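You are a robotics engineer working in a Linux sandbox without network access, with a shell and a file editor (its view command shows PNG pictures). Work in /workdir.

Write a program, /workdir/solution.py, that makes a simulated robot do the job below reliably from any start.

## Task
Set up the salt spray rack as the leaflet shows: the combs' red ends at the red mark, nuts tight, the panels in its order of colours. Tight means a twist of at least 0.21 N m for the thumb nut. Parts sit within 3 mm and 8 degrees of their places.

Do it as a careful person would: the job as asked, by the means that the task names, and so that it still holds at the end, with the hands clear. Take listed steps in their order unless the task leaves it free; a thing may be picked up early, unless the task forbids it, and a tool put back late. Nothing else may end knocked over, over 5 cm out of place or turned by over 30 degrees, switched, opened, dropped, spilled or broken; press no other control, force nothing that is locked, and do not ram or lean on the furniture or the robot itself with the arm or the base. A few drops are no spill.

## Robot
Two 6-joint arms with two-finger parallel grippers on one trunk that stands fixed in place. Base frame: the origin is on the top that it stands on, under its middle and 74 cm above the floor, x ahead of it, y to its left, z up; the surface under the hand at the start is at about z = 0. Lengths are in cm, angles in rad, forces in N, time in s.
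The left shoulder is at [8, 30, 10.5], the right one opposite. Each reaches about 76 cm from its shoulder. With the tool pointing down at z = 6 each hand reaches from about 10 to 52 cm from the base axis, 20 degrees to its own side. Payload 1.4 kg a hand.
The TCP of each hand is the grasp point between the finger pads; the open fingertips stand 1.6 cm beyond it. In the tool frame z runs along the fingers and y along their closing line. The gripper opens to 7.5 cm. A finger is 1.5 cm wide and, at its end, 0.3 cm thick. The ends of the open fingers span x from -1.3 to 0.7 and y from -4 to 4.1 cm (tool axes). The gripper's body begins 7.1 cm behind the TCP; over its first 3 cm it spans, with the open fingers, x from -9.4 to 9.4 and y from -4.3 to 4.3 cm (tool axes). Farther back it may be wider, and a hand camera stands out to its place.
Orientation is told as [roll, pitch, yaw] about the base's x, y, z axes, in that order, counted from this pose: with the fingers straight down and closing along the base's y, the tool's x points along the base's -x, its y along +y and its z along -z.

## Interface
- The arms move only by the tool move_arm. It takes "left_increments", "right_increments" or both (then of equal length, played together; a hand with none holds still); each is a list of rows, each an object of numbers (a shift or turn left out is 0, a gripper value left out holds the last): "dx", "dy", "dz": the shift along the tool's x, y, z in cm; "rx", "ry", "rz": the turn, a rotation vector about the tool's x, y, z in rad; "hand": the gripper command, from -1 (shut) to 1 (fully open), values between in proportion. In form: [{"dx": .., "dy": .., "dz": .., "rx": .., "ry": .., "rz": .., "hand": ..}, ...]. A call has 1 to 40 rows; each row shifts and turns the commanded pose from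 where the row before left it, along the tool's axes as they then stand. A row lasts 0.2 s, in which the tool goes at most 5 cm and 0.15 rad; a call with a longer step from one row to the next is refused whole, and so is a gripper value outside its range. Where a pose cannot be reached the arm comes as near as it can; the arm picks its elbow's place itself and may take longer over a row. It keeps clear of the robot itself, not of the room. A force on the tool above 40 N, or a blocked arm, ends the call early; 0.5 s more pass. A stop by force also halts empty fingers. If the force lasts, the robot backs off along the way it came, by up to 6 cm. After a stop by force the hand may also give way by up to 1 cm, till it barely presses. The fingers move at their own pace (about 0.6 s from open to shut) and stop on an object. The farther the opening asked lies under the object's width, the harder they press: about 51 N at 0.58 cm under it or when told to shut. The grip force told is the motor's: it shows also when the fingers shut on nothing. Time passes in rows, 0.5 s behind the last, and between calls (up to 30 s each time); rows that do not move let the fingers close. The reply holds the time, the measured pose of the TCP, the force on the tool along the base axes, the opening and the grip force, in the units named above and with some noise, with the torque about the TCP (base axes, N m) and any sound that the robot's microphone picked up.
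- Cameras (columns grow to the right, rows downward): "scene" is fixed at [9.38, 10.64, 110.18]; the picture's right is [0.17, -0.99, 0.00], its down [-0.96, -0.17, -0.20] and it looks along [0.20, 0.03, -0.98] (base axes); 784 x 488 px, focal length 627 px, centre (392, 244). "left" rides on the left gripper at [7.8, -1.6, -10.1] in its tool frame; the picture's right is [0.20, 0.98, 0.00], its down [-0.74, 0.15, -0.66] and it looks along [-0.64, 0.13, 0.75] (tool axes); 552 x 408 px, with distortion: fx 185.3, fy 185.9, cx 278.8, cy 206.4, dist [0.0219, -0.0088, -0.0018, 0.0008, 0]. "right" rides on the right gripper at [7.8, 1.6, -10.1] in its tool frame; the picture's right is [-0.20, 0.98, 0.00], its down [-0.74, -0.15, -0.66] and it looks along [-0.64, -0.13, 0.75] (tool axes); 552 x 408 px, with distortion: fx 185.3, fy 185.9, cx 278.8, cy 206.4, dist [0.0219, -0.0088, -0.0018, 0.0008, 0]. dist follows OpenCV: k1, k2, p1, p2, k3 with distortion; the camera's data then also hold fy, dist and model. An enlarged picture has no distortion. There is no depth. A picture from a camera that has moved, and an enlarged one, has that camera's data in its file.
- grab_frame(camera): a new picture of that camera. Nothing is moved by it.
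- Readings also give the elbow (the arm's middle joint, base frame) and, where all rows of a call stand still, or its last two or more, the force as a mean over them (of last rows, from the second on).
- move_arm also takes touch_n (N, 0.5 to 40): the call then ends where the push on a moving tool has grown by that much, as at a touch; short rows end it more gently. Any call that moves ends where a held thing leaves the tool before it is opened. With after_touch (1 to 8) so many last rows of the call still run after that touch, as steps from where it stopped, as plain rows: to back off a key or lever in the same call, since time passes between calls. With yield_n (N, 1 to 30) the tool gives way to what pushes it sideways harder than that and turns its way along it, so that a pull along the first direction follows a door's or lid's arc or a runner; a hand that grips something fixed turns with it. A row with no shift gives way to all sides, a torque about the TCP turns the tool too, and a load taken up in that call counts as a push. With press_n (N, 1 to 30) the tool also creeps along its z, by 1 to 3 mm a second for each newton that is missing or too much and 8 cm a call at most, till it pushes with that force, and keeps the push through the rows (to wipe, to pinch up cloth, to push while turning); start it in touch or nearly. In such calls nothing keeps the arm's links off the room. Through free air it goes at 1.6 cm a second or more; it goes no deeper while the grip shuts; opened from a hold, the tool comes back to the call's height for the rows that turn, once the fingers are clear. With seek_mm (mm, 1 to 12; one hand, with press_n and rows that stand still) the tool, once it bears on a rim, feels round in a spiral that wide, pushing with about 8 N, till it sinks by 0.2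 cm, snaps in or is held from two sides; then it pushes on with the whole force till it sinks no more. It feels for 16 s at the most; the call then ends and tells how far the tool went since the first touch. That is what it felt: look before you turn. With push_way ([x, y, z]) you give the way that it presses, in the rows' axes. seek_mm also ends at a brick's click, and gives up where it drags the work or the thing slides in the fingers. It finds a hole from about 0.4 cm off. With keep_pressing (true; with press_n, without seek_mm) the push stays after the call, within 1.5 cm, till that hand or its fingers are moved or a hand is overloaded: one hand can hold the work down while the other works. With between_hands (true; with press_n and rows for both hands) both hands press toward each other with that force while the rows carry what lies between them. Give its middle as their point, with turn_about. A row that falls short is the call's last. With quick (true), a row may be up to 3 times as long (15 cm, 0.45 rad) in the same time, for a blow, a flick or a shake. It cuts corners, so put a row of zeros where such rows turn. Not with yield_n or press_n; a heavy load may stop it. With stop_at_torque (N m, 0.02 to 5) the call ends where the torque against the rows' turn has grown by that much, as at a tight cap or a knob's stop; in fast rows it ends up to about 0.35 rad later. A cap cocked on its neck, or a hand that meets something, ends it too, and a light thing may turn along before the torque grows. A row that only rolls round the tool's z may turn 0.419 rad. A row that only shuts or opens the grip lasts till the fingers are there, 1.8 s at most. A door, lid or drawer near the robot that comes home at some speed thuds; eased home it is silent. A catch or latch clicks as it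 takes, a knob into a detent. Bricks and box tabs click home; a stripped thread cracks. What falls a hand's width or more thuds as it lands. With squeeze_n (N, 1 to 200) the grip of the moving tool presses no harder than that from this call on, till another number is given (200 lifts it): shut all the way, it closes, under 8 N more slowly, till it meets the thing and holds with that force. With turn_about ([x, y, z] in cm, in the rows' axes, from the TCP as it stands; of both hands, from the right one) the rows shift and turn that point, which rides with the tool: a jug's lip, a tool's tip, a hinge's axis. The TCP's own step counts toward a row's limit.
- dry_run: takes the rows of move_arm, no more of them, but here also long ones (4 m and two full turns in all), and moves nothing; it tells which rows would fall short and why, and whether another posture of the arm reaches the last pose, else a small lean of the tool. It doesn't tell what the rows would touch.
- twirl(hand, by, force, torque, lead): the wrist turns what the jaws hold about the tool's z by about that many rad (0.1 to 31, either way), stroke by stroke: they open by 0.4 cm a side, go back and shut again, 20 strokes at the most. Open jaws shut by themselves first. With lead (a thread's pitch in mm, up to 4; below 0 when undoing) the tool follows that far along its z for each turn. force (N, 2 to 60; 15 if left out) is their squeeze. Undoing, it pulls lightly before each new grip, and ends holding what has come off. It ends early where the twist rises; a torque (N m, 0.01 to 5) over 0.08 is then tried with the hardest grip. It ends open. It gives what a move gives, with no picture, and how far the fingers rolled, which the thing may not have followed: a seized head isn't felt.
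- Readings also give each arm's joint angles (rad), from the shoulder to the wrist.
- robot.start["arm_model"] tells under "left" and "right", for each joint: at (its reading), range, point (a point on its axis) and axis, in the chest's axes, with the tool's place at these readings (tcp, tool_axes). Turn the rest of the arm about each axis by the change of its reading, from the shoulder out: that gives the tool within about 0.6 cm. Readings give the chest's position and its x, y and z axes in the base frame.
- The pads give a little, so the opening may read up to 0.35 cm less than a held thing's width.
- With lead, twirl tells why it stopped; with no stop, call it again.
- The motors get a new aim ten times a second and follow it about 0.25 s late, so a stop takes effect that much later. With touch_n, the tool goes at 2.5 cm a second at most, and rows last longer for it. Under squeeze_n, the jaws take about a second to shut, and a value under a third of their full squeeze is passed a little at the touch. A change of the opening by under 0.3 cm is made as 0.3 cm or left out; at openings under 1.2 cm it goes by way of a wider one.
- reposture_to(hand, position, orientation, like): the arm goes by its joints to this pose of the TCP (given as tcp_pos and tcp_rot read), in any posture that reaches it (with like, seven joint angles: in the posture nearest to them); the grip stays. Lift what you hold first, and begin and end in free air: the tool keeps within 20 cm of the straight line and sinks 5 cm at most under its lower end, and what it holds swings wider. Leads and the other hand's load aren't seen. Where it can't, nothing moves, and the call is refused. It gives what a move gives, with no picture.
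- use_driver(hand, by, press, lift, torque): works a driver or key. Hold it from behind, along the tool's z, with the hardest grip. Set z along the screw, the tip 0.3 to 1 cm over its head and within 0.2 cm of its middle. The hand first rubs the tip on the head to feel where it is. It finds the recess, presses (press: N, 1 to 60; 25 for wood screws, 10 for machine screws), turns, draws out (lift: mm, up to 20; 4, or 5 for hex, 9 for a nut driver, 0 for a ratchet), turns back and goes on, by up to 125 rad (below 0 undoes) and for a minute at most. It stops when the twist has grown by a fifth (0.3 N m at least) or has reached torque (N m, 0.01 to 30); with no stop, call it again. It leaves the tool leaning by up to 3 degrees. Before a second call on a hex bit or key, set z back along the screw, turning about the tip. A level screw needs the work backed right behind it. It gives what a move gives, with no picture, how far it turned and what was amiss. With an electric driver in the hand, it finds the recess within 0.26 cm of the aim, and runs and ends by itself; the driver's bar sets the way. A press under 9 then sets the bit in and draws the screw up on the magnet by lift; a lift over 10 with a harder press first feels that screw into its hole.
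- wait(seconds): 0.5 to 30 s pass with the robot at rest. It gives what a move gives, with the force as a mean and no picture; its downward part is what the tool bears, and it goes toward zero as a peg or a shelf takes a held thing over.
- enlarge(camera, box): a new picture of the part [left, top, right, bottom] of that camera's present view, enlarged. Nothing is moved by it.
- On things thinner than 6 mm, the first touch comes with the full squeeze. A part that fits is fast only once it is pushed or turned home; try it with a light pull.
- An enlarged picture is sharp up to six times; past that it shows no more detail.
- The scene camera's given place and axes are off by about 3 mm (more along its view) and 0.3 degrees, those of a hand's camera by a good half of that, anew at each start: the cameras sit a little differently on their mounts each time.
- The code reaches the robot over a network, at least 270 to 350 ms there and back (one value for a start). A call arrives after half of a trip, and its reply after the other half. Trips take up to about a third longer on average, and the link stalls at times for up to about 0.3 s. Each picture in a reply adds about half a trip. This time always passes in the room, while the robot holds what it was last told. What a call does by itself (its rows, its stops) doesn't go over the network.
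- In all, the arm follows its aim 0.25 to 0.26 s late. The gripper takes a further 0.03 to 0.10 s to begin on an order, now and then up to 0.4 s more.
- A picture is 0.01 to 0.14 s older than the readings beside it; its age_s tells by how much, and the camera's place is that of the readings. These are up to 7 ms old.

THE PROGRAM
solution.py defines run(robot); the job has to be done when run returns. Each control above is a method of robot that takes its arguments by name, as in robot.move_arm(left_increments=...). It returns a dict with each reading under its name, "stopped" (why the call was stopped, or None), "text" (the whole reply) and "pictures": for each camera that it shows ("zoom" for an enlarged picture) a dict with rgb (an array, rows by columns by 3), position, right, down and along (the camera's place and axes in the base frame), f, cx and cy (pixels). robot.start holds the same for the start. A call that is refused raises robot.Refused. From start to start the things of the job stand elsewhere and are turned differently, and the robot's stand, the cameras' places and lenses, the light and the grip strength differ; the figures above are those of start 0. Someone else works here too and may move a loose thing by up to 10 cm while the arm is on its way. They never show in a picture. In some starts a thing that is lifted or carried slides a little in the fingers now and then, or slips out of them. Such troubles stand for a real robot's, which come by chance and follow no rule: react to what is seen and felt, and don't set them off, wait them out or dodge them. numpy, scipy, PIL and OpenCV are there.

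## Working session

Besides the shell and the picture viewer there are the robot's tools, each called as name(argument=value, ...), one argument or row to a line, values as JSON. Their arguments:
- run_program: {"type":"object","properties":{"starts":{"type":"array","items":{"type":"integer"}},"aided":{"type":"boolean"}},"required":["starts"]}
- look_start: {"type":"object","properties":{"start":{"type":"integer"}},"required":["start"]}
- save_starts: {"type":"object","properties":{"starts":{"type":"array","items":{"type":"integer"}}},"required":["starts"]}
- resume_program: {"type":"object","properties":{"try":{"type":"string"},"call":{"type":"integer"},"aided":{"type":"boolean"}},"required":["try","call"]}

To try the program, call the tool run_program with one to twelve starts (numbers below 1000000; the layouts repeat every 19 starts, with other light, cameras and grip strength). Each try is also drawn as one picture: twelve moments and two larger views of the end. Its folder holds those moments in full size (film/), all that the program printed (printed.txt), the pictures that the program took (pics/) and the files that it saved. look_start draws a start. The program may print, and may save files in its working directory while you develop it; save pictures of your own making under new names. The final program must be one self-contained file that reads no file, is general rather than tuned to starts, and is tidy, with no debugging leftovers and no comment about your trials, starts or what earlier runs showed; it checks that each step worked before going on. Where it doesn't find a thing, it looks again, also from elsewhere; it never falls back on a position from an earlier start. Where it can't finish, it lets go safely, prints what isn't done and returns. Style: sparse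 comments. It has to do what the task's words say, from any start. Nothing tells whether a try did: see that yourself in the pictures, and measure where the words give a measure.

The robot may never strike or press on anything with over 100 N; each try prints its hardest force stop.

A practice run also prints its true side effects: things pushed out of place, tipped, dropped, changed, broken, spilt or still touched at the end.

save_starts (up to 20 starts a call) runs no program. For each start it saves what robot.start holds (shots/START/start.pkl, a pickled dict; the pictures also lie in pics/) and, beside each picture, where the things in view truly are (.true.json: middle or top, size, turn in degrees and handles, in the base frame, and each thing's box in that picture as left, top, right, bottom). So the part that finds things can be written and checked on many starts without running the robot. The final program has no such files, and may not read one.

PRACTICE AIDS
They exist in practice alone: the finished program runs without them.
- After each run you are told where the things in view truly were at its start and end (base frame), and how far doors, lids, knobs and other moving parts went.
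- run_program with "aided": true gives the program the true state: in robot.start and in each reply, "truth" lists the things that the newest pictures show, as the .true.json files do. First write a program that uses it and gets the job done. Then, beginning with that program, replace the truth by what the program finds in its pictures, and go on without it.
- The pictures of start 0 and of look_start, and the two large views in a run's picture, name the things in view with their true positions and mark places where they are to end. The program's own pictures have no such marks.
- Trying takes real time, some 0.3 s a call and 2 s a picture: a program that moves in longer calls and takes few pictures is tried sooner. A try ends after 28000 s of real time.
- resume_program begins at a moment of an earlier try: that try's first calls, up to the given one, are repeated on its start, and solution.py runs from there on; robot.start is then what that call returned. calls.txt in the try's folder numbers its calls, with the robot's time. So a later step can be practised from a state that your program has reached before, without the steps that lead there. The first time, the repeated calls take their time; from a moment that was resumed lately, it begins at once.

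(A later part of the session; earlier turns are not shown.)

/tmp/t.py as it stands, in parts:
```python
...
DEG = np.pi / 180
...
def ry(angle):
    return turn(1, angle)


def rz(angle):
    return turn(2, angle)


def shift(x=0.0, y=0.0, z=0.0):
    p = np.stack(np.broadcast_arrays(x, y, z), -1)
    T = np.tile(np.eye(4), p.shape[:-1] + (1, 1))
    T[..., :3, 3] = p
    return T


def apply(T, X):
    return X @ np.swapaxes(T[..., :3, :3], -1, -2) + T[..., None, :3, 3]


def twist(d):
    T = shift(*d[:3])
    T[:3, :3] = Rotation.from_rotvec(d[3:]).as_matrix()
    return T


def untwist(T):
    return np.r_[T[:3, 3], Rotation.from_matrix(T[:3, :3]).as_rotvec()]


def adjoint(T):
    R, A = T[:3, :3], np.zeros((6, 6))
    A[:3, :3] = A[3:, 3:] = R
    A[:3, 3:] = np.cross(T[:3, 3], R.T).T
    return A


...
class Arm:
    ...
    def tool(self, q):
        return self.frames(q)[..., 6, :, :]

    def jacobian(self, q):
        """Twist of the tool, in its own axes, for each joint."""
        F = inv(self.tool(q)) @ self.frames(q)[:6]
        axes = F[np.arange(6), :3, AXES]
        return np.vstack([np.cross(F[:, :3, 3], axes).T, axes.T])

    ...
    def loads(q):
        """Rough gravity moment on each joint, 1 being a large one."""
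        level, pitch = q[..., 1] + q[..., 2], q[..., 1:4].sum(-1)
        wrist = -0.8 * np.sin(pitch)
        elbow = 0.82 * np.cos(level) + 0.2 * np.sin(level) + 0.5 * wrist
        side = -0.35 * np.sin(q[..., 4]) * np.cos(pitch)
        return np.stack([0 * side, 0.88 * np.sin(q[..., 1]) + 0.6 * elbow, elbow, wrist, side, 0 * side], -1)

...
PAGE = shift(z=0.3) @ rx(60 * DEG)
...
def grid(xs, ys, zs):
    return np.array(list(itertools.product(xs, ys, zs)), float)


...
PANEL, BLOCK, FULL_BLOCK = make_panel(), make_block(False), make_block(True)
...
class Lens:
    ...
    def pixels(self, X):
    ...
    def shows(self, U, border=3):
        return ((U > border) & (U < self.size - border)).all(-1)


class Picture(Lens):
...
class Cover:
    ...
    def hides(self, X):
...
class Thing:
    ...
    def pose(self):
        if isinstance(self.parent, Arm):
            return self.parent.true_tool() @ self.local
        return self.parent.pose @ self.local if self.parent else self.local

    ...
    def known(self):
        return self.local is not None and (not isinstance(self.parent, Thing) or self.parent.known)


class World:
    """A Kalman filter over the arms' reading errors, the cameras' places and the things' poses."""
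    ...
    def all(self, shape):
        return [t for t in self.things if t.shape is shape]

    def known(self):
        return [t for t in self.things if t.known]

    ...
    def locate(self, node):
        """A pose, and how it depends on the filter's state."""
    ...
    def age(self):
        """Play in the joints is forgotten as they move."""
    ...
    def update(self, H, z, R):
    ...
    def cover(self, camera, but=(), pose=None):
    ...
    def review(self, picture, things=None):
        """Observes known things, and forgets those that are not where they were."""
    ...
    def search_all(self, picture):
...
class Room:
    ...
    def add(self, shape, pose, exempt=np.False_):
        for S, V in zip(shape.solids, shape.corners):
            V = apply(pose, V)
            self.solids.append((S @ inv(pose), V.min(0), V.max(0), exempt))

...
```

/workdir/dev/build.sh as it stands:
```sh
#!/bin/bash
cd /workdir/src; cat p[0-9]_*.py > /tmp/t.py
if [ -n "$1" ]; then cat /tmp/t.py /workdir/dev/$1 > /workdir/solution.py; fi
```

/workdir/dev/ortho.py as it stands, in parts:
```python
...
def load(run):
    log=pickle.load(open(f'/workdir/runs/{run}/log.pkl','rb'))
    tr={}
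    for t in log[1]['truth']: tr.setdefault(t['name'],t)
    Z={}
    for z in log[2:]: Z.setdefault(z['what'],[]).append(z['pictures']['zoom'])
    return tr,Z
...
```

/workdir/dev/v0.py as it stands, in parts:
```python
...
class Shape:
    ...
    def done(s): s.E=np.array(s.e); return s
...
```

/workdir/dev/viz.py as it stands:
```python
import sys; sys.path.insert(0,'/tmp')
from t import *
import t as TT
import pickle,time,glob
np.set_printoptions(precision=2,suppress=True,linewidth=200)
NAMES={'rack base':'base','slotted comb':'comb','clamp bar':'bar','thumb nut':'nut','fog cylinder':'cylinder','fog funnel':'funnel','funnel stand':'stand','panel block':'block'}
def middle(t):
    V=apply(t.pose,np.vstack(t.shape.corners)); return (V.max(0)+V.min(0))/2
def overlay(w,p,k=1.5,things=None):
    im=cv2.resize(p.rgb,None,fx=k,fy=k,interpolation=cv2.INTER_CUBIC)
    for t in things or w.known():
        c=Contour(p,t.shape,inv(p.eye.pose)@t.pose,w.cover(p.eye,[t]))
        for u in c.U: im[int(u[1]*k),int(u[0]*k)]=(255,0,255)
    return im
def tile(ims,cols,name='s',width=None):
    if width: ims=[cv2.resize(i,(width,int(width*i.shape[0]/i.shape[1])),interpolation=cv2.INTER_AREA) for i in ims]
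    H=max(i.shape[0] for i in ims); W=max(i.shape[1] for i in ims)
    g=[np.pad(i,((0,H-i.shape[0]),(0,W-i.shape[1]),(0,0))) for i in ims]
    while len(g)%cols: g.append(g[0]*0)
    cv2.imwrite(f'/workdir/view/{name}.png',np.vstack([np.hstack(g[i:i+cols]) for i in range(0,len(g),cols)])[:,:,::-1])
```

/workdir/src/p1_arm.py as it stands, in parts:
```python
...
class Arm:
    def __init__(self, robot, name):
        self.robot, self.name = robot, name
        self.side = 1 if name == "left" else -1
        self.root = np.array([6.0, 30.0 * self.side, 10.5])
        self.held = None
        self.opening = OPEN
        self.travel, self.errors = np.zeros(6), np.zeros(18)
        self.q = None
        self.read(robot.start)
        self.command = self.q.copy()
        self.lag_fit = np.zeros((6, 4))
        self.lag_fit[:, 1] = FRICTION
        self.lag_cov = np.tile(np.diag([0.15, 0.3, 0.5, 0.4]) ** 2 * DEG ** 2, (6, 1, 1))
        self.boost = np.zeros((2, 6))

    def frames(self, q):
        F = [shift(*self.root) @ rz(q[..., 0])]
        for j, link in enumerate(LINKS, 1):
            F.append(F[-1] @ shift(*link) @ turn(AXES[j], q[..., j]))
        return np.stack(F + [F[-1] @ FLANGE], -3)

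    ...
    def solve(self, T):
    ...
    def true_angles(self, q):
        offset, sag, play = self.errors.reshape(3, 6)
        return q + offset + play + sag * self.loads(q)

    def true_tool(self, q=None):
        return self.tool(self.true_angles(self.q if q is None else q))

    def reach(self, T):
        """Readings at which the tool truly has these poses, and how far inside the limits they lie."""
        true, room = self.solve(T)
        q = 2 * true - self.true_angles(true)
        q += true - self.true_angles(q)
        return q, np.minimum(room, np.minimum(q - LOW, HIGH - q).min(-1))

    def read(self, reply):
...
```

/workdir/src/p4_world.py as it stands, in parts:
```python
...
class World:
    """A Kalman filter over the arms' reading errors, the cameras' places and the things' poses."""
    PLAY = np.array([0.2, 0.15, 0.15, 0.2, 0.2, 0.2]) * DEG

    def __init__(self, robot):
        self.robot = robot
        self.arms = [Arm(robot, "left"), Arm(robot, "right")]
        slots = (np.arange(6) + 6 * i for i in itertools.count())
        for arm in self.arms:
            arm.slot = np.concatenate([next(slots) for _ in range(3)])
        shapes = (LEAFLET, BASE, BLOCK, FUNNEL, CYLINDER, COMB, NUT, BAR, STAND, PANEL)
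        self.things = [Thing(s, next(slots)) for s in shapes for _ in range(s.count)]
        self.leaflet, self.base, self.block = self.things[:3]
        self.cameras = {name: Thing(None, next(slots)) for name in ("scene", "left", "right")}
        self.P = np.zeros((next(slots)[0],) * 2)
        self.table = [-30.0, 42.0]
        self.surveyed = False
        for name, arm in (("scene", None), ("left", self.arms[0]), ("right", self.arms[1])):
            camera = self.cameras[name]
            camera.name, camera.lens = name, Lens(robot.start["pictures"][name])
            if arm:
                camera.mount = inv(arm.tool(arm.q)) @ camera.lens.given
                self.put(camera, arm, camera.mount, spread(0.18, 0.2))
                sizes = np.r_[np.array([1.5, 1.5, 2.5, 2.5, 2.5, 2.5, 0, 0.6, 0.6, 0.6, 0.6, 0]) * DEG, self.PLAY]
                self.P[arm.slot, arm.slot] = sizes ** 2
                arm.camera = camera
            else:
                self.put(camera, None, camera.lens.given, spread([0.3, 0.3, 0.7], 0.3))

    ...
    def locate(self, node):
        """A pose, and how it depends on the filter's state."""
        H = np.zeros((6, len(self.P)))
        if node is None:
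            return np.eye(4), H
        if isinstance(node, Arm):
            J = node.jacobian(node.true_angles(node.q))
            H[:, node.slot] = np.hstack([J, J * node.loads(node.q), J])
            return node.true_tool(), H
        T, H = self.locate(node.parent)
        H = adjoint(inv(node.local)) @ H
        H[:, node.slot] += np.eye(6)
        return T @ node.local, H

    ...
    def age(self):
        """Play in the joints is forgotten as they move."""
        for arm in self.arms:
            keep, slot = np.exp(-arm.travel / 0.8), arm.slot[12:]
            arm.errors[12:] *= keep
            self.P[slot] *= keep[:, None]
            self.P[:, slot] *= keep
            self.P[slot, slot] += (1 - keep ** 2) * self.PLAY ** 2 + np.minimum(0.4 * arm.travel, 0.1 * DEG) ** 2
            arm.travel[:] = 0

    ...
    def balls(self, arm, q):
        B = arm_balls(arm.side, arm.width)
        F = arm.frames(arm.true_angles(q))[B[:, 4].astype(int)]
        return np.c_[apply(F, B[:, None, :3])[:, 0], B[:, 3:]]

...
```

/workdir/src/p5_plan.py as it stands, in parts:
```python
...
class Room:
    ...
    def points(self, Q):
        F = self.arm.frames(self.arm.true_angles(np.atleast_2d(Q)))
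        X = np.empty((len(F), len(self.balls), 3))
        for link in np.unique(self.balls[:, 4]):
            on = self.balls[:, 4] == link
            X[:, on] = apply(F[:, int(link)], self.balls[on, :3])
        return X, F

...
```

run_program(
  starts=[15,10,8,5],
  aided=true,
)

```text
start 15: the program ran to its end; ended at 313 s after 113 calls; force stops 0; side effects: none; picture: runs/013_start15/film.png
truly, at the start (base frame, cm): rack base middle [20.1, -5.6, 2.5], turned 88.0 degrees; slotted comb middle [48.0, 7.4, 1.6], turned -87.0 degrees; slotted comb middle [44.5, -17.5, 1.6], turned -90.0 degrees; clamp bar middle [21.5, -26.6, 0.5], turned -121.0 degrees; silver test panel middle [34.1, 23.2, 5.6], turned -81.0 degrees; red test panel middle [32.3, 35.1, 5.6], turned -81.0 degrees; gold test panel middle [35.3, 15.3, 5.6], turned -81.0 degrees; blue test panel middle [32.9, 31.1, 5.6], turned -81.0 degrees; black test panel middle [34.6, 19.6, 5.6], turned -81.0 degrees; green test panel middle [33.5, 27.2, 5.6], turned -81.0 degrees; fog cylinder middle [36.9, 3.5, 5.0], turned -44.0 degrees; fog funnel middle [25.7, -50.9, 3.9], turned 155.0 degrees; fog cylinder middle [36.2, -7.9, 5.0], turned -30.0 degrees; fog funnel middle [37.9, -27.9, 3.9], turned -23.0 degrees; thumb nut middle [21.9, -36.7, 0.8], turned -104.0 degrees; thumb nut middle [18.7, -43.6, 0.8], turned 65.0 degrees
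truly, at the end (base frame, cm): rack base middle [20.1, -5.6, 2.5], turned 88.0 degrees; slotted comb middle [48.0, 7.4, 1.6], turned -87.0 degrees; clamp bar middle [56.1, -44.9, 0.5], turned -51.0 degrees; slotted comb middle [44.5, -17.5, 1.6], turned -90.0 degrees; clamp bar middle [21.5, -26.6, 0.5], turned -121.0 degrees; silver test panel middle [34.1, 23.2, 5.6], turned -81.0 degrees; red test panel middle [32.3, 35.1, 5.6], turned -81.0 degrees; gold test panel middle [35.3, 15.3, 5.6], turned -81.0 degrees; blue test panel middle [32.9, 31.1, 5.6], turned -81.0 degrees; black test panel middle [34.6, 19.6, 5.6], turned -81.0 degrees; green test panel middle [33.5, 27.2, 5.6], turned -81.0 degrees; fog cylinder middle [36.9, 3.5, 5.0], turned -44.0 degrees; fog funnel middle [25.7, -50.9, 3.9], turned 155.0 degrees; fog cylinder middle [36.2, -7.9, 5.0], turned -30.0 degrees; fog funnel middle [37.9, -27.9, 3.9], turned -23.0 degrees; thumb nut middle [21.9, -36.7, 0.8], turned -104.0 degrees

start 10: the program ran to its end; ended at 288 s after 113 calls; force stops 0; side effects: none; picture: runs/013_start10/film.png
truly, at the start (base frame, cm): rack base middle [30.9, -10.6, 2.5], turned -91.0 degrees; slotted comb middle [47.4, -1.1, 1.6], turned -91.0 degrees; clamp bar middle [24.1, -50.0, 0.5], turned -3.0 degrees; slotted comb middle [43.4, -21.7, 1.6], turned -87.0 degrees; clamp bar middle [45.1, -48.6, 0.5], turned 67.0 degrees; silver test panel middle [26.1, 19.5, 5.6], turned -73.0 degrees; red test panel middle [22.5, 31.0, 5.6], turned -73.0 degrees; gold test panel middle [28.5, 11.9, 5.6], turned -73.0 degrees; blue test panel middle [23.7, 27.2, 5.6], turned -73.0 degrees; black test panel middle [27.2, 16.0, 5.6], turned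 -73.0 degrees; green test panel middle [24.9, 23.3, 5.6], turned -73.0 degrees; fog cylinder middle [14.8, 2.9, 5.0], turned 15.0 degrees; fog funnel middle [22.7, -34.9, 3.9], turned -150.0 degrees; fog cylinder middle [14.2, -59.6, 5.0], turned 164.0 degrees; fog funnel middle [35.5, -58.2, 3.9], turned 49.0 degrees; thumb nut middle [17.2, -44.9, 0.8], turned -37.0 degrees
truly, at the end (base frame, cm): rack base middle [30.9, -10.6, 2.5], turned -91.0 degrees; slotted comb middle [47.4, -1.1, 1.6], turned -91.0 degrees; clamp bar middle [24.1, -50.0, 0.5], turned -3.0 degrees; slotted comb middle [43.4, -21.7, 1.6], turned -87.0 degrees; clamp bar middle [45.1, -48.6, 0.5], turned 67.0 degrees; silver test panel middle [26.1, 19.5, 5.6], turned -73.0 degrees; red test panel middle [22.5, 31.0, 5.6], turned -73.0 degrees; gold test panel middle [28.5, 11.9, 5.6], turned -73.0 degrees; blue test panel middle [23.7, 27.2, 5.6], turned -73.0 degrees; black test panel middle [27.2, 16.0, 5.6], turned -73.0 degrees; green test panel middle [24.9, 23.3, 5.6], turned -73.0 degrees; fog cylinder middle [14.8, 2.9, 5.0], turned 15.0 degrees; fog funnel middle [22.7, -34.9, 3.9], turned -150.0 degrees; fog cylinder middle [14.2, -59.6, 5.0], turned 164.0 degrees; fog funnel middle [35.5, -58.2, 3.9], turned 49.0 degrees; thumb nut middle [17.2, -44.9, 0.8], turned -37.0 degrees

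start 8: the program ran to its end; ended at 314 s after 112 calls; force stops 0; side effects: none; picture: runs/013_start8/film.png
truly, at the start (base frame, cm): rack base middle [25.6, -20.7, 2.5], turned -106.0 degrees; slotted comb middle [43.3, 3.2, 1.6], turned -95.0 degrees; clamp bar middle [28.7, -69.7, 0.5], turned 97.0 degrees; slotted comb middle [46.8, -41.5, 1.6], turned -99.0 degrees; clamp bar middle [21.6, -49.3, 0.5], turned -178.0 degrees; silver test panel middle [21.3, 8.4, 5.6], turned -125.0 degrees; red test panel middle [28.3, 18.1, 5.6], turned -125.0 degrees; gold test panel middle [16.7, 1.8, 5.6], turned -125.0 degrees; blue test panel middle [26.0, 14.9, 5.6], turned -125.0 degrees; black test panel middle [19.2, 5.4, 5.6], turned -125.0 degrees; green test panel middle [23.6, 11.6, 5.6], turned -125.0 degrees; fog cylinder middle [4.9, -57.4, 5.0], turned 11.0 degrees; fog funnel middle [34.9, -51.7, 3.9], turned 23.0 degrees; fog cylinder middle [14.9, -59.3, 5.0], turned 24.0 degrees; fog funnel middle [41.3, -65.2, 3.9], turned 92.0 degrees; thumb nut middle [33.7, -43.8, 0.8], turned -72.0 degrees
truly, at the end (base frame, cm): rack base middle [25.6, -20.7, 2.5], turned -106.0 degrees; slotted comb middle [43.3, 3.2, 1.6], turned -95.0 degrees; clamp bar middle [28.7, -69.7, 0.5], turned 97.0 degrees; slotted comb middle [46.8, -41.5, 1.6], turned -99.0 degrees; clamp bar middle [21.6, -49.3, 0.5], turned -178.0 degrees; silver test panel middle [21.3, 8.4, 5.6], turned -125.0 degrees; red test panel middle [28.3, 18.1, 5.6], turned -125.0 degrees; gold test panel middle [16.7, 1.8, 5.6], turned -125.0 degrees; blue test panel middle [26.0, 14.9, 5.6], turned -125.0 degrees; black test panel middle [19.2, 5.4, 5.6], turned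 -125.0 degrees; green test panel middle [23.6, 11.6, 5.6], turned -125.0 degrees; fog cylinder middle [4.9, -57.4, 5.0], turned 11.0 degrees; fog funnel middle [34.9, -51.7, 3.9], turned 23.0 degrees; fog cylinder middle [14.9, -59.3, 5.0], turned 24.0 degrees; fog funnel middle [41.3, -65.2, 3.9], turned 92.0 degrees; thumb nut middle [33.7, -43.8, 0.8], turned -72.0 degrees

start 5: the program ran to its end; ended at 279 s after 112 calls; force stops 0; side effects: none; picture: runs/013_start5/film.png
truly, at the start (base frame, cm): rack base middle [33.4, 31.8, 2.5], turned -89.0 degrees; slotted comb middle [44.5, 47.5, 1.6], turned -90.0 degrees; clamp bar middle [56.0, 6.3, 0.5], turned -149.0 degrees; slotted comb middle [44.5, 12.5, 1.6], turned -90.0 degrees; clamp bar middle [15.6, 7.6, 0.5], turned -100.0 degrees; silver test panel middle [31.8, 63.2, 5.6], turned -96.0 degrees; red test panel middle [33.0, 75.2, 5.6], turned -96.0 degrees; gold test panel middle [31.0, 55.3, 5.6], turned -96.0 degrees; blue test panel middle [32.6, 71.2, 5.6], turned -96.0 degrees; black test panel middle [31.4, 59.6, 5.6], turned -96.0 degrees; green test panel middle [32.2, 67.2, 5.6], turned -96.0 degrees; fog cylinder middle [55.7, -8.0, 5.0], turned 90.0 degrees; fog cylinder middle [20.7, -9.7, 5.0], turned 162.0 degrees; fog funnel middle [26.4, -21.4, 3.9], turned -77.0 degrees; thumb nut middle [11.2, -1.1, 0.8], turned 84.0 degrees; thumb nut middle [24.9, -2.9, 0.8], turned -23.0 degrees
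truly, at the end (base frame, cm): rack base middle [33.4, 31.8, 2.5], turned -89.0 degrees; slotted comb middle [44.5, 47.5, 1.6], turned -90.0 degrees; clamp bar middle [56.0, 6.3, 0.5], turned -149.0 degrees; slotted comb middle [44.5, 12.5, 1.6], turned -90.0 degrees; clamp bar middle [15.6, 7.6, 0.5], turned -100.0 degrees; silver test panel middle [31.8, 63.2, 5.6], turned -96.0 degrees; red test panel middle [33.0, 75.2, 5.6], turned -96.0 degrees; gold test panel middle [31.0, 55.3, 5.6], turned -96.0 degrees; blue test panel middle [32.6, 71.2, 5.6], turned -96.0 degrees; black test panel middle [31.4, 59.6, 5.6], turned -96.0 degrees; green test panel middle [32.2, 67.2, 5.6], turned -96.0 degrees; fog cylinder middle [55.7, -8.0, 5.0], turned 90.0 degrees; fog funnel middle [27.6, 7.0, 3.9], turned -125.0 degrees; fog cylinder middle [20.7, -9.7, 5.0], turned 162.0 degrees; fog funnel middle [26.4, -21.4, 3.9], turned -77.0 degrees; thumb nut middle [24.9, -2.9, 0.8], turned -23.0 degrees
```

```bash
cd /workdir/dev; cat > t5.py <<'EOF'
from viz import *
World.PLAY=np.ones(6)*1.3*DEG
def pin(w,truth,done):
    for t in w.known():
        c=[x for x in truth if NAMES.get(x['name'],'panel')==t.shape.name]
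        if c and t.shape.name not in('panel','funnel') and t not in done and t.sightings>2:
            d=min((x['centre']-middle(t) for x in c),key=norm)
            if norm(d)<2.0:
                T,H=w.locate(t); A=adjoint(inv(shift(*middle(t)))@T)@H
                w.update(A[:2],d[:2],np.eye(2)*0.04**2); done.add(t)
for s in sys.argv[1:]:
    start,log,truth=pickle.load(open(glob.glob(f'../runs/013_start{s}/log.pkl')[0],'rb'))
    class R: pass
    R.start=start; w=World(R); done=set(); out=[]
    for ps in (0,1):
      for i,(name,data,qs) in enumerate(log):
        if ps and name=='scene': continue
        for a,q in zip(w.arms,qs): a.travel+=50*np.abs(q-a.q).max(); a.q=q
        p=Picture(data,w.cameras[name]); w.age()
        seen=w.review(p)
        if not ps: 
            if i<12: w.search_all(p)
            pin(w,truth,done)
        else:
            c=w.cameras[name]; a=c.parent; T,H=w.locate(c)
            out.append((name,a.q.copy(),T,H@w.P@H.T,c.mount,sum(v is True for v in seen.values()),sum(v is False for v in seen.values())))
    pickle.dump(out,open(f'/tmp/cam{s}.pkl','wb'))
    print(s,[str(t) for t in w.things if not t.known],[(o[5],o[6]) for o in out])
EOF
./build.sh; (OMP_NUM_THREADS=1 python3 t5.py 15 10 > /tmp/a.txt &  OMP_NUM_THREADS=1 python3 t5.py 5 8 > /tmp/b.txt; wait); cat /tmp/a.txt /tmp/b.txt
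```

```text
15 [] [(19, 0), (12, 0), (3, 0), (10, 0), (13, 0), (6, 0), (7, 0), (10, 0), (10, 0), (16, 0), (11, 0), (8, 0), (10, 0), (9, 0), (9, 0), (13, 0), (12, 0), (9, 0), (4, 0), (11, 0), (13, 0), (10, 0), (7, 0), (12, 0), (18, 0), (10, 0), (16, 0), (10, 0), (12, 0), (7, 0), (10, 0), (8, 0), (6, 0), (7, 0), (4, 0), (14, 0), (8, 0), (3, 0), (8, 0), (6, 0), (8, 0), (11, 0), (3, 0), (9, 0), (13, 0), (3, 0), (5, 0), (8, 0), (8, 0), (8, 0)]
10 ['funnel', 'bar'] [(15, 0), (11, 0), (12, 0), (7, 0), (7, 0), (11, 0), (8, 0), (7, 0), (9, 0), (11, 0), (4, 0), (6, 0), (8, 0), (6, 0), (4, 0), (7, 2), (6, 0), (6, 0), (9, 0), (13, 0), (4, 0), (6, 0), (6, 0), (8, 0), (10, 0), (10, 0), (5, 0), (7, 0), (7, 0), (5, 0), (9, 0), (4, 0), (5, 0), (5, 0), (3, 0), (5, 0), (8, 0), (7, 0), (6, 0), (9, 0), (5, 0), (11, 0), (5, 0), (5, 0), (7, 0), (5, 0), (4, 0), (5, 0), (9, 0)]
5 ['nut'] [(11, 0), (14, 0), (11, 0), (10, 0), (6, 0), (10, 0), (6, 0), (7, 0), (8, 0), (7, 0), (6, 0), (7, 0), (9, 0), (4, 0), (9, 0), (8, 0), (13, 0), (3, 0), (9, 0), (3, 0), (6, 0), (3, 0), (10, 0), (7, 0), (10, 0), (9, 0), (11, 0), (7, 0), (6, 0), (7, 0), (8, 0), (14, 0), (7, 0), (16, 0), (8, 0), (7, 0), (7, 0), (16, 0), (9, 0), (7, 0), (12, 0), (3, 0), (12, 0), (12, 0), (10, 0), (12, 0), (11, 0), (9, 0), (12, 0)]
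8 [] [(15, 0), (6, 0), (10, 0), (11, 0), (11, 0), (5, 0), (9, 0), (9, 0), (12, 0), (7, 1), (16, 0), (8, 0), (12, 0), (9, 0), (9, 0), (5, 0), (8, 0), (8, 0), (7, 3), (9, 0), (13, 0), (6, 0), (11, 0), (6, 0), (7, 1), (4, 0), (6, 0), (12, 0), (8, 0), (9, 0), (9, 0), (4, 0), (10, 0), (10, 0), (9, 0), (9, 0), (6, 0), (7, 0), (5, 0), (3, 0), (6, 0), (10, 0), (14, 0), (10, 0), (10, 0), (11, 0), (8, 0), (6, 0), (12, 0)]
```

```bash
cd /workdir/dev; cat > t6.py <<'EOF'
from viz import *
from scipy.optimize import least_squares
class R: start=pickle.load(open('../shots/0/start.pkl','rb'))
arms={n:Arm(R,n) for n in('left','right')}
def model(a,q,mount,x):
    qq=q+x[0:6]+x[6:12]*a.loads(q)
    B=shift(*a.root)@twist(x[12:18])@shift(*-a.root)
    return B@a.tool(qq)@mount@twist(x[18:24])
base=dict(off=[2*DEG]*6,sag=[1e-5,DEG,DEG,DEG,DEG,1e-5],rt=[1e-4]*3,rr=[1e-5]*3,cam=[0.18]*3+[0.2*DEG]*3)
variants={'plain':{},'root t':dict(rt=[2]*3),'root tr':dict(rt=[2]*3,rr=[DEG]*3),'root t nosag':dict(rt=[2]*3,sag=[1e-5]*6)}
for s in (15,10,5,8):
    out=pickle.load(open(f'/tmp/cam{s}.pkl','rb'))
    for n,a in arms.items():
        D=[o for o in out if o[0]==n and o[5]>=4]
        for vn,v in variants.items():
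            v={**base,**v}; sig=np.r_[v['off'],v['sag'],v['rt'],v['rr'],v['cam']]
            Ws=[]
            for o in D:
                J=adjoint(inv(o[4]))@a.jacobian(o[1]); Ws.append(inv(np.linalg.cholesky(o[3]+J@J.T*(0.15*DEG)**2)))
            def E(z): return [untwist(inv(model(a,o[1],o[4],z*sig))@o[2]) for o in D]
            f=lambda z:np.r_[np.concatenate([W@e for W,e in zip(Ws,E(z))]),z]
            r=least_squares(f,np.zeros(24),loss='soft_l1'); x=r.x*sig; e=np.array(E(r.x))
            print(s,n,vn.ljust(12),'chi',round((r.fun**2).mean(),2),'rms',e[:,:3].std().round(2),np.degrees(e[:,3:].std()).round(2),'off',np.degrees(x[:6]).round(1),'sag',np.degrees(x[7:11]).round(1),'root',x[12:15].round(2),np.degrees(x[15:18]).round(1))
EOF
python3 t6.py
```

```text
15 left plain        chi 1.88 rms 0.15 0.3 off [ 0.6  0.  -0.3  0.5 -0.8 -0.7] sag [0.6 0.5 0.2 0.5] root [ 0.  0. -0.] [-0. -0.  0.]
15 left root t       chi 1.73 rms 0.14 0.29 off [ 0.3 -0.1 -0.4  0.8 -0.7 -0.4] sag [0.8 0.3 0.4 0.5] root [ 0.18  0.08 -0.14] [ 0. -0.  0.]
15 left root tr      chi 1.27 rms 0.14 0.24 off [ 0.3  0.3 -0.   0.6 -1.3 -0.4] sag [0.4 0.1 0.7 1.4] root [ 0.34  0.12 -0.16] [ 0.1 -0.8  0.1]
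15 left root t nosag chi 1.9 rms 0.15 0.33 off [ 0.4  0.5 -0.3  1.  -0.8 -0.6] sag [0. 0. 0. 0.] root [ 0.12  0.07 -0.25] [ 0. -0.  0.]
15 right plain        chi 21.07 rms 0.54 0.54 off [-0.4  5.3 -3.5  3.9 -0.4  2.2] sag [-1.9  0.4  0.6  1.9] root [0. 0. 0.] [-0.  0. -0.]
15 right root t       chi 3.93 rms 0.21 0.38 off [-0.2  0.5  0.1  4.2 -0.4  2.1] sag [0.2 0.1 1.9 0.8] root [ 1.71  0.24 -0.01] [-0. -0. -0.]
15 right root tr      chi 3.87 rms 0.2 0.38 off [-0.2  0.5  0.4  4.1 -0.   2.1] sag [ 0.1 -0.2  2.1  1. ] root [1.74 0.15 0.02] [-0.3 -0.1 -0.1]
15 right root t nosag chi 4.46 rms 0.22 0.4 off [-0.2  0.8 -0.4  4.9 -0.3  2.1] sag [0. 0. 0. 0.] root [ 1.68  0.23 -0.23] [-0. -0. -0.]
10 left plain        chi 15.2 rms 0.39 0.64 off [ 2.8  2.2 -1.5  4.9 -1.3 -3.9] sag [-0.8  0.3 -0.6 -1.4] root [0. 0. 0.] [-0.  0.  0.]
10 left root t       chi 3.15 rms 0.21 0.28 off [ 0.6 -0.2 -0.4  5.3 -0.9 -1.8] sag [ 0.4  0.4 -0.6 -0.7] root [ 1.67  0.25 -0.5 ] [-0. -0.  0.]
10 left root tr      chi 2.85 rms 0.21 0.27 off [ 0.5  0.3 -0.4  5.3 -0.9 -1.9] sag [ 0.4  0.5 -0.5  0.4] root [ 1.7   0.16 -0.55] [-0.5 -0.4  0.1]
10 left root t nosag chi 3.31 rms 0.22 0.31 off [ 0.6  0.1 -0.4  5.4 -0.9 -1.8] sag [ 0.  0. -0. -0.] root [ 1.66  0.24 -0.65] [-0. -0.  0.]
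10 right plain        chi 6.79 rms 0.29 0.5 off [-0.   1.3 -3.1  1.9  0.1 -1.9] sag [-0.6  2.   0.2  0.1] root [ 0. -0. -0.] [-0. -0. -0.]
10 right root t       chi 4.96 rms 0.23 0.48 off [ 0.1  0.5 -1.3  2.   0.1 -2. ] sag [-0.1  0.5  0.2 -0.2] root [ 0.43 -0.17 -0.28] [-0. -0. -0.]
10 right root tr      chi 3.65 rms 0.22 0.35 off [ 0.2  0.6 -0.8  2.   0.1 -2.1] sag [0.3 0.4 0.2 1.2] root [ 0.6  -0.23 -0.34] [-0.2 -0.9  0. ]
10 right root t nosag chi 4.97 rms 0.23 0.47 off [ 0.1  0.4 -0.8  2.1  0.1 -2. ] sag [-0.  0.  0. -0.] root [ 0.44 -0.17 -0.32] [-0. -0.  0.]
5 left plain        chi 2.72 rms 0.19 0.3 off [-0.1  0.6 -0.8  0.5 -0.6 -5.4] sag [-0.2  0.7 -0.9 -1.3] root [ 0. -0. -0.] [-0. -0.  0.]
5 left root t       chi 2.66 rms 0.19 0.29 off [-0.   0.5 -0.9  1.2 -0.6 -5.5] sag [-0.4  0.2 -0.8 -1.2] root [ 0.08 -0.11 -0.45] [-0. -0. -0.]
5 left root tr      chi 2.52 rms 0.19 0.26 off [-0.   0.6 -0.7  1.1 -0.7 -5.5] sag [-0.2  0.2 -0.6 -0.5] root [ 0.13 -0.13 -0.47] [-0.1 -0.3 -0. ]
5 left root t nosag chi 2.86 rms 0.2 0.32 off [-0.1  0.3 -0.4  0.9 -0.6 -5.4] sag [-0. -0. -0. -0.] root [ 0.12 -0.12 -0.34] [-0. -0. -0.]
5 right plain        chi 4.77 rms 0.24 0.21 off [ 1.   2.4 -5.   3.4 -4.4  2.7] sag [-0.3  2.  -0.3 -0.3] root [0. 0. 0.] [-0.  0.  0.]
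5 right root t       chi 2.26 rms 0.16 0.26 off [ 1.3  0.8 -1.1  2.  -4.5  2.5] sag [ 0.4  0.7  0.2 -0.6] root [0.55 0.39 0.18] [-0. -0.  0.]
5 right root tr      chi 2.0 rms 0.15 0.22 off [ 1.   0.8 -0.4  2.  -4.   2.4] sag [ 0.5 -0.   0.3 -0.4] root [0.69 0.28 0.16] [-0.3 -0.5  0.2]
5 right root t nosag chi 2.37 rms 0.17 0.25 off [ 1.3  1.  -0.7  2.2 -4.5  2.5] sag [ 0.  0.  0. -0.] root [0.56 0.36 0.06] [-0. -0.  0.]
8 left plain        chi 5.64 rms 0.25 0.59 off [ 0.1  0.9 -3.9  0.7  0.7  1.9] sag [-0.2  3.5 -0.5 -0.5] root [ 0.  0. -0.] [ 0. -0.  0.]
8 left root t       chi 5.32 rms 0.24 0.58 off [-0.2  0.7 -3.2  0.7  0.7  2.2] sag [-0.2  3.2 -0.8 -0.5] root [ 0.25  0.04 -0.1 ] [ 0. -0. -0.]
8 left root tr      chi 4.95 rms 0.23 0.57 off [-0.1  1.  -0.7  0.6  0.   2.4] sag [-0.2  0.6 -0.1 -0.1] root [ 0.43  0.22 -0.2 ] [ 0.3 -0.8 -0. ]
8 left root t nosag chi 5.58 rms 0.25 0.6 off [-0.2  0.5  0.1  0.3  0.7  2.2] sag [-0.  0. -0. -0.] root [0.26 0.06 0.  ] [ 0. -0. -0.]
8 right plain        chi 16.41 rms 0.49 0.44 off [-1.1 -3.4  5.9 -4.5  0.6  1.9] sag [ 2.2 -3.4  2.3 -0.7] root [-0. -0.  0.] [ 0. -0. -0.]
8 right root t       chi 3.0 rms 0.17 0.31 off [-0.2 -0.2 -0.1 -3.8  0.3  1. ] sag [0.5 0.4 0.1 0. ] root [-1.29  0.09  0.21] [-0. -0. -0.]
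8 right root tr      chi 2.76 rms 0.16 0.32 off [-0.1 -0.   0.  -3.8  0.4  1. ] sag [0.5 0.4 0.1 0.2] root [-1.28  0.04  0.2 ] [-0.3 -0.2 -0. ]
8 right root t nosag chi 3.17 rms 0.17 0.33 off [-0.1  0.1  0.1 -3.8  0.2  1. ] sag [0. 0. 0. 0.] root [-1.32  0.11  0.15] [-0. -0. -0.]
```

```bash
cd /workdir; python3 - <<'EOF'
s=open('src/p1_arm.py').read()
s=s.replace("self.travel, self.errors = np.zeros(6), np.zeros(18)","self.travel, self.errors = np.zeros(6), np.zeros(24)")
s=s.replace("""        offset, sag, play = self.errors.reshape(3, 6)
        return q + offset + play + sag * self.loads(q)

    def true_tool(self, q=None):
        return self.tool(self.true_angles(self.q if q is None else q))
""","""        offset, sag, play, _ = self.errors.reshape(4, 6)
        return q + offset + play + sag * self.loads(q)

    def mounting(self):
        return shift(*self.root) @ twist(self.errors[18:]) @ shift(*-self.root)

    def true_frames(self, q):
        return self.mounting() @ self.frames(self.true_angles(q))

    def true_tool(self, q=None):
        return self.true_frames(self.q if q is None else q)[..., 6, :, :]
""")
s=s.replace("true, room = self.solve(T)","true, room = self.solve(inv(self.mounting()) @ T)")
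open('src/p1_arm.py','w').write(s)
s=open('src/p4_world.py').read()
s=s.replace("arm.slot = np.concatenate([next(slots) for _ in range(3)])","arm.slot = np.concatenate([next(slots) for _ in range(4)])")
s=s.replace("""                sizes = np.r_[np.array([1.5, 1.5, 2.5, 2.5, 2.5, 2.5, 0, 0.6, 0.6, 0.6, 0.6, 0]) * DEG, self.PLAY]
                self.P[arm.slot, arm.slot] = sizes ** 2
                arm.camera = camera
""","""                offsets, sags = np.array([0.7, 0.7, 0.9, 3, 3, 3]) * DEG, np.array([0, 0.6, 0.6, 0.6, 0.6, 0]) * DEG
                self.P[arm.slot, arm.slot] = np.r_[offsets, sags, self.PLAY, [1.5] * 3, [0.35 * DEG] * 3] ** 2
                self.update(self.locate(arm)[1][:3], np.zeros(3), 0.5 ** 2 * np.eye(3))
                arm.camera = camera
""")
s=s.replace("""            J = node.jacobian(node.true_angles(node.q))
            H[:, node.slot] = np.hstack([J, J * node.loads(node.q), J])
            return node.true_tool(), H
""","""            T, J = node.true_tool(), node.jacobian(node.true_angles(node.q))
            H[:, node.slot] = np.hstack([J, J * node.loads(node.q), J, adjoint(inv(T) @ shift(*node.root))])
            return T, H
""")
s=s.replace("""            keep, slot = np.exp(-arm.travel / 0.8), arm.slot[12:]
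            arm.errors[12:] *= keep""","""            keep, slot = np.exp(-arm.travel / 0.8), arm.slot[12:18]
            arm.errors[12:18] *= keep""")
s=s.replace("F = arm.frames(arm.true_angles(q))[B[:, 4].astype(int)]","F = arm.true_frames(q)[B[:, 4].astype(int)]")
s=s.replace("PLAY = np.array([0.2, 0.15, 0.15, 0.2, 0.2, 0.2]) * DEG","PLAY = np.array([0.22, 0.2, 0.2, 0.25, 0.25, 0.25]) * DEG")
open('src/p4_world.py','w').write(s)
s=open('src/p5_plan.py').read()
s=s.replace("F = self.arm.frames(self.arm.true_angles(np.atleast_2d(Q)))","F = self.arm.true_frames(np.atleast_2d(Q))")
open('src/p5_plan.py','w').write(s)
EOF
cd dev; cat > t7.py <<'EOF'
from viz import *
def errs(w,truth):
    out=[]
    for t in w.known():
        c=[x for x in truth if NAMES.get(x['name'],'panel')==t.shape.name]
        if c and t.shape.name not in('panel',):
            d=min((middle(t)-x['centre'] for x in c),key=norm)
            if norm(d)<3: out.append(d)
    return np.array(out)
for s in sys.argv[1:]:
    start,log,truth=pickle.load(open(glob.glob(f'../runs/013_start{s}/log.pkl')[0],'rb'))
    class R: pass
    R.start=start; w=World(R); q0=[a.q.copy() for a in w.arms]; J=[]; bad=0
    for i,(name,data,qs) in enumerate(log):
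        for a,q in zip(w.arms,qs): a.travel+=np.abs(q-a.q); a.q=q
        p=Picture(data,w.cameras[name]); w.age(); c0=p.eye.pose
        seen=w.review(p); bad+=list(seen.values()).count(False)
        if i<12: w.search_all(p)
        else: d=untwist(inv(c0)@p.eye.pose); J.append((norm(d[:3]),np.degrees(norm(d[3:]))))
        if i in(4,11,len(log)-1): e=errs(w,truth); print(s,i,len(e),e.mean(0),e.std(0),[str(t) for t in w.things if not t.known])
    print('  bad',bad,'jumps',np.median(J,0),np.max(J,0))
    for a,q in zip(w.arms,q0): print('  ',a.name,np.degrees(a.errors[:6]).round(1),a.errors[18:21],np.degrees(a.errors[21:]),'tcp0',a.true_tool(q)[:3,3]-a.tool(q)[:3,3])
EOF
./build.sh; export OMP_NUM_THREADS=1; (python3 t7.py 15 10 > /tmp/a.txt &  python3 t7.py 5 8 > /tmp/b.txt; wait); cat /tmp/a.txt /tmp/b.txt
```

```text
15 4 8 [-0.19 -0.65 -0.  ] [0.11 0.09 0.  ] ['base', 'block', 'cylinder', 'panel', 'panel', 'panel', 'panel', 'panel', 'panel']
15 11 11 [-0.02 -0.45 -0.02] [0.18 0.16 0.03] []
15 54 11 [ 0.02 -0.53 -0.07] [0.19 0.19 0.12] []
  bad 2 jumps [0.19 0.36] [0.53 1.27]
   left [ 0.3 -0.   0.1  0.7 -1.  -0.2] [ 0.22 -0.48 -0.11] [ 0.16 -0.75  0.07] tcp0 [-0.11 -0.54  0.  ]
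   right [ 0.2 -0.5  1.5  3.7 -0.3  1.9] [ 2.08 -0.46  0.05] [-0.08 -0.28 -0.  ] tcp0 [ 0.01 -0.46  0.14]
10 4 7 [ 0.65 -0.59  0.11] [0.22 0.13 0.28] ['cylinder', 'cylinder']
10 11 9 [ 0.29 -0.37  0.08] [0.15 0.24 0.25] []
10 53 9 [ 0.33 -0.31  0.  ] [0.14 0.18 0.05] ['funnel']
  bad 7 jumps [0.15 0.38] [0.56 1.88]
   left [-0.  -0.2  0.1  5.4 -0.9 -1.4] [ 2.65  0.01 -0.64] [-0.36 -0.33  0.05] tcp0 [ 0.39 -0.08 -0.12]
   right [-0.   0.3  0.3  1.1 -0.  -2.1] [ 1.06 -0.44 -0.01] [-0.09 -0.79  0.01] tcp0 [ 0.53 -0.49  0.01]
5 4 8 [-0.11 -0.83  0.07] [0.16 0.28 0.2 ] ['cylinder', 'bar', 'stand']
5 11 11 [-0.4  -0.61  0.04] [0.11 0.13 0.18] []
5 53 10 [-0.6  -0.42 -0.04] [0.12 0.14 0.13] ['nut']
  bad 11 jumps [0.2  0.39] [0.52 0.9 ]
   left [-0.   0.3  0.1  0.3 -0.9 -5.5] [-0.37 -0.48 -0.  ] [-0.07 -0.38  0.06] tcp0 [-0.53 -0.34 -0.03]
   right [ 1.   0.4 -0.4  1.7 -4.   2.3] [ 0.17 -0.23  0.2 ] [-0.23 -0.58  0.24] tcp0 [-0.41 -0.94  0.09]
8 4 7 [-0.76  0.2  -0.  ] [0.17 0.06 0.  ] ['base', 'comb', 'comb']
8 11 10 [-0.53 -0.01 -0.01] [0.1  0.12 0.02] []
8 53 10 [-0.64  0.03 -0.04] [0.13 0.11 0.1 ] []
  bad 8 jumps [0.15 0.36] [0.69 0.91]
   left [0.1 1.  0.1 0.1 0.  2.4] [-0.63  0.39  0.02] [ 0.25 -1.05 -0.1 ] tcp0 [-0.75  0.26  0.07]
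   right [-0.2  0.1 -0.4 -3.7  0.4  1. ] [-2.11  0.17  0.04] [-0.29 -0.36 -0.05] tcp0 [-0.6   0.17 -0.36]
```

```bash
cd /workdir/dev; cat > t8.py <<'EOF'
from viz import *
def warp(p,T,u,v,k=22):
    X=grid(np.arange(v[1],v[0],-1/k),np.arange(u[0],u[1],1/k),[0])[:,[1,0,2]]
    U=p.pixels(apply(inv(p.eye.pose)@T,X)).reshape(len(np.arange(v[1],v[0],-1/k)),-1,2).astype(np.float32)-0.5
    return cv2.remap(p.rgb,U[...,0],U[...,1],cv2.INTER_CUBIC)
ims=[]
for s in sys.argv[1:]:
    start,log,truth=pickle.load(open(glob.glob(f'../runs/013_start{s}/log.pkl')[0],'rb'))
    class R: pass
    R.start=start; w=World(R); best={}
    for i,(name,data,qs) in enumerate(log):
        for a,q in zip(w.arms,qs): a.travel+=np.abs(q-a.q); a.q=q
        p=Picture(data,w.cameras[name]); w.age(); w.review(p)
        if i<12: w.search_all(p)
        else:
            for k,(t,sg) in enumerate(((w.all(PANEL)[0],-1),(w.all(PANEL)[5],1))):
                M=inv(t.pose)@p.eye.pose; e=M[:3,3]-[0,0,5]
                U=p.pixels(apply(inv(M),t.shape.corners[0]))
                sc=sg*e[0]/norm(e)**3*p.shows(U).all()*(apply(inv(M),t.shape.corners[0])[:,2]>3).all()
                if sc>best.get(k,(0,))[0]: best[k]=(sc,warp(p,t.pose@ry(np.pi/2)@rz(np.pi/2),(-5,5),(-1,11)))
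    ims+=[b[1] for b in best.values()]
tile(ims,4)
EOF
python3 t8.py 15 8
```

```text
(no output)
```

View /workdir/view/s.png

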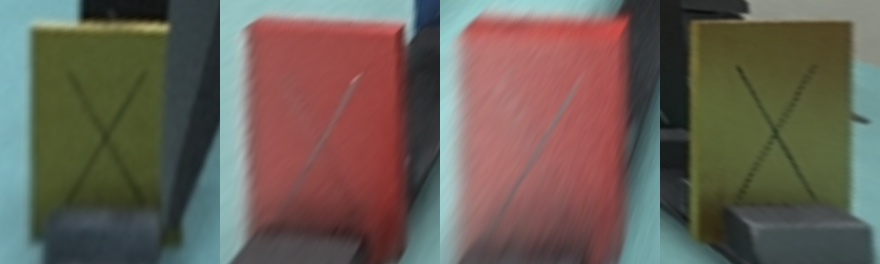

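```bash
cd /workdir/dev; cat > t9.py <<'EOF'
from viz import *
def tint(w,p,thing,X):
    Y=apply(inv(p.eye.pose)@thing.pose,X); U=p.pixels(Y)
    ok=(Y[:,2]>2)&p.shows(U); ok[ok]=~w.cover(p.eye,[thing]).hides(Y[ok])
    if ok.sum()<6: return None
    I=U[ok].astype(int); n=len(np.unique(I//2,axis=0))
    return np.r_[np.median(p.tints[I[:,1],I[:,0]],0),n]
def warp(p,T,u,v,k=22):
    X=grid(np.arange(v[1],v[0],-1/k),np.arange(u[0],u[1],1/k),[0])[:,[1,0,2]]
    U=p.pixels(apply(inv(p.eye.pose)@T,X)).reshape(len(np.arange(v[1],v[0],-1/k)),-1,2).astype(np.float32)-0.5
    return cv2.remap(p.rgb,U[...,0],U[...,1],cv2.INTER_CUBIC)
ims=[]; res={}
for s in sys.argv[2:]:
    start,log,truth=pickle.load(open(glob.glob(f'../runs/012_start{s}/log.pkl')[0],'rb'))
    class R: pass
    R.start=start; w=World(R); F=[[] for _ in range(6)]; L=[]; best=(0,None)
    for i,(name,data,qs) in enumerate(log):
        for a,q in zip(w.arms,qs): a.travel+=np.abs(q-a.q); a.q=q
        p=Picture(data,w.cameras[name]); w.age(); seen=w.review(p); w.search_all(p)
        for k,t in enumerate(w.all(PANEL)):
            if seen.get(t):
                f=tint(w,p,t,grid([0],np.linspace(-3,3,9),np.linspace(3.5,9.4,9)))
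                if f is not None: F[k].append(f)
        if seen.get(w.leaflet):
            f=[tint(w,p,w.leaflet,apply(PAGE,grid(u+np.linspace(-0.25,0.35,4),np.linspace(1.8,4.15,9),[0]))) for u in 6.7+1.41*np.arange(6)]
            if all(x is not None for x in f):
                L.append(f)
                if np.sum(f,0)[3]>best[0]: best=(np.sum(f,0)[3],warp(p,w.leaflet.pose@PAGE,(3,17),(0.5,8.3)))
    res[s]=(F,L)
    print(s,'missing',[str(t) for t in w.things if not t.known])
    print('  panels',*[np.average(np.array(f)[:,:3],0,np.array(f)[:,3]) if f else None for f in F])
    if L:
        L=np.array(L); print('  leaf  ',*L[L[:,:,3].sum(1).argmax()][:,:3],len(L)); ims.append(best[1])
pickle.dump((res,ims),open(f'/tmp/col{sys.argv[1]}.pkl','wb'))
EOF
export OMP_NUM_THREADS=1; (python3 t9.py a 0 2 5 7 > /tmp/a.txt &  python3 t9.py b 8 10 15 17 > /tmp/b.txt; wait); cat /tmp/a.txt /tmp/b.txt; python3 -c "
from viz import *
tile(pickle.load(open('/tmp/cola.pkl','rb'))[1]+pickle.load(open('/tmp/colb.pkl','rb'))[1],4)"
```

```text
0 missing ['block', 'panel', 'panel', 'panel', 'panel', 'panel', 'panel']
  panels None None None None None None
  leaf   [ 0.   -0.04 -0.59] [ 0.54 -0.02 -1.17] [ 0.17 -0.32 -0.72] [-0.16  0.34 -1.03] [-0.01 -0.01 -1.18] [-0.36 -0.27 -0.83] 8
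2 missing []
  panels [-0.01 -0.47 -0.53] [-0.1  -0.05 -1.28] [-0.17 -0.01 -0.75] [-0.64 -0.33 -0.75] [-0.52  0.41 -0.97] [ 0.7   0.06 -1.27]
  leaf   [ 0.   -0.02 -0.74] [ 0.5  -0.02 -1.26] [ 0.16 -0.3  -0.82] [-0.14  0.32 -1.14] [-0.01 -0.   -1.27] [-0.35 -0.24 -0.95] 9
5 missing []
  panels [ 0.02 -0.6  -0.62] [-0.05 -0.06 -1.41] [-0.16 -0.01 -0.77] [-0.68 -0.38 -0.66] [-0.46  0.39 -0.82] [ 0.59  0.03 -0.96]
  leaf   [ 0.02 -0.03 -0.65] [ 0.56 -0.01 -1.23] [ 0.18 -0.32 -0.78] [-0.12  0.33 -1.1 ] [ 0.02 -0.   -1.22] [-0.31 -0.25 -0.92] 7
7 missing []
  panels [ 0.02 -0.58 -0.67] [-0.08 -0.02 -1.47] [-0.25 -0.06 -0.74] [-0.84 -0.41 -0.69] [-0.51  0.54 -0.97] [ 0.83 -0.03 -1.11]
  leaf   [ 0.01 -0.05 -0.68] [ 0.54 -0.03 -1.26] [ 0.18 -0.33 -0.8 ] [-0.14  0.34 -1.11] [ 0.   -0.02 -1.27] [-0.33 -0.27 -0.93] 11
8 missing []
  panels [-0.03 -0.61 -0.58] [-0.16 -0.03 -1.12] [-0.25 -0.01 -0.52] [-0.58 -0.25 -0.33] [-0.38  0.28 -0.49] [ 0.4   0.01 -0.69]
  leaf   [ 0.01 -0.04 -0.57] [ 0.56 -0.03 -1.15] [ 0.18 -0.33 -0.7 ] [-0.15  0.34 -1.01] [ 0.   -0.01 -1.14] [-0.34 -0.27 -0.79] 6
10 missing ['funnel']
  panels [ 0.49  0.02 -0.76] [-0.39  0.39 -0.77] [-0.7  -0.32 -0.65] [-0.26 -0.02 -0.67] [-0.13 -0.01 -1.47] [ 0.02 -0.64 -1.01]
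  leaf   [ 0.01 -0.04 -0.67] [ 0.55 -0.03 -1.23] [ 0.18 -0.33 -0.78] [-0.15  0.34 -1.1 ] [ 0.01 -0.02 -1.23] [-0.34 -0.28 -0.89] 9
15 missing []
  panels None None None None None [ 0.06 -0.64 -0.47]
  leaf   [ 0.02 -0.04 -0.73] [ 0.55 -0.03 -1.29] [ 0.18 -0.33 -0.84] [-0.13  0.33 -1.15] [ 0.01 -0.01 -1.28] [-0.33 -0.27 -0.96] 9
17 missing []
  panels [ 0.06 -0.57 -0.71] [ 0.01 -0.08 -1.62] [-0.17 -0.01 -0.92] [-0.77 -0.4  -0.79] [-0.54  0.49 -1.08] [ 0.97  0.09 -1.61]
  leaf   [ 0.02 -0.04 -0.6 ] [ 0.56 -0.02 -1.18] [ 0.19 -0.34 -0.75] [-0.15  0.34 -1.05] [ 0.   -0.02 -1.22] [-0.35 -0.29 -0.85] 7
```

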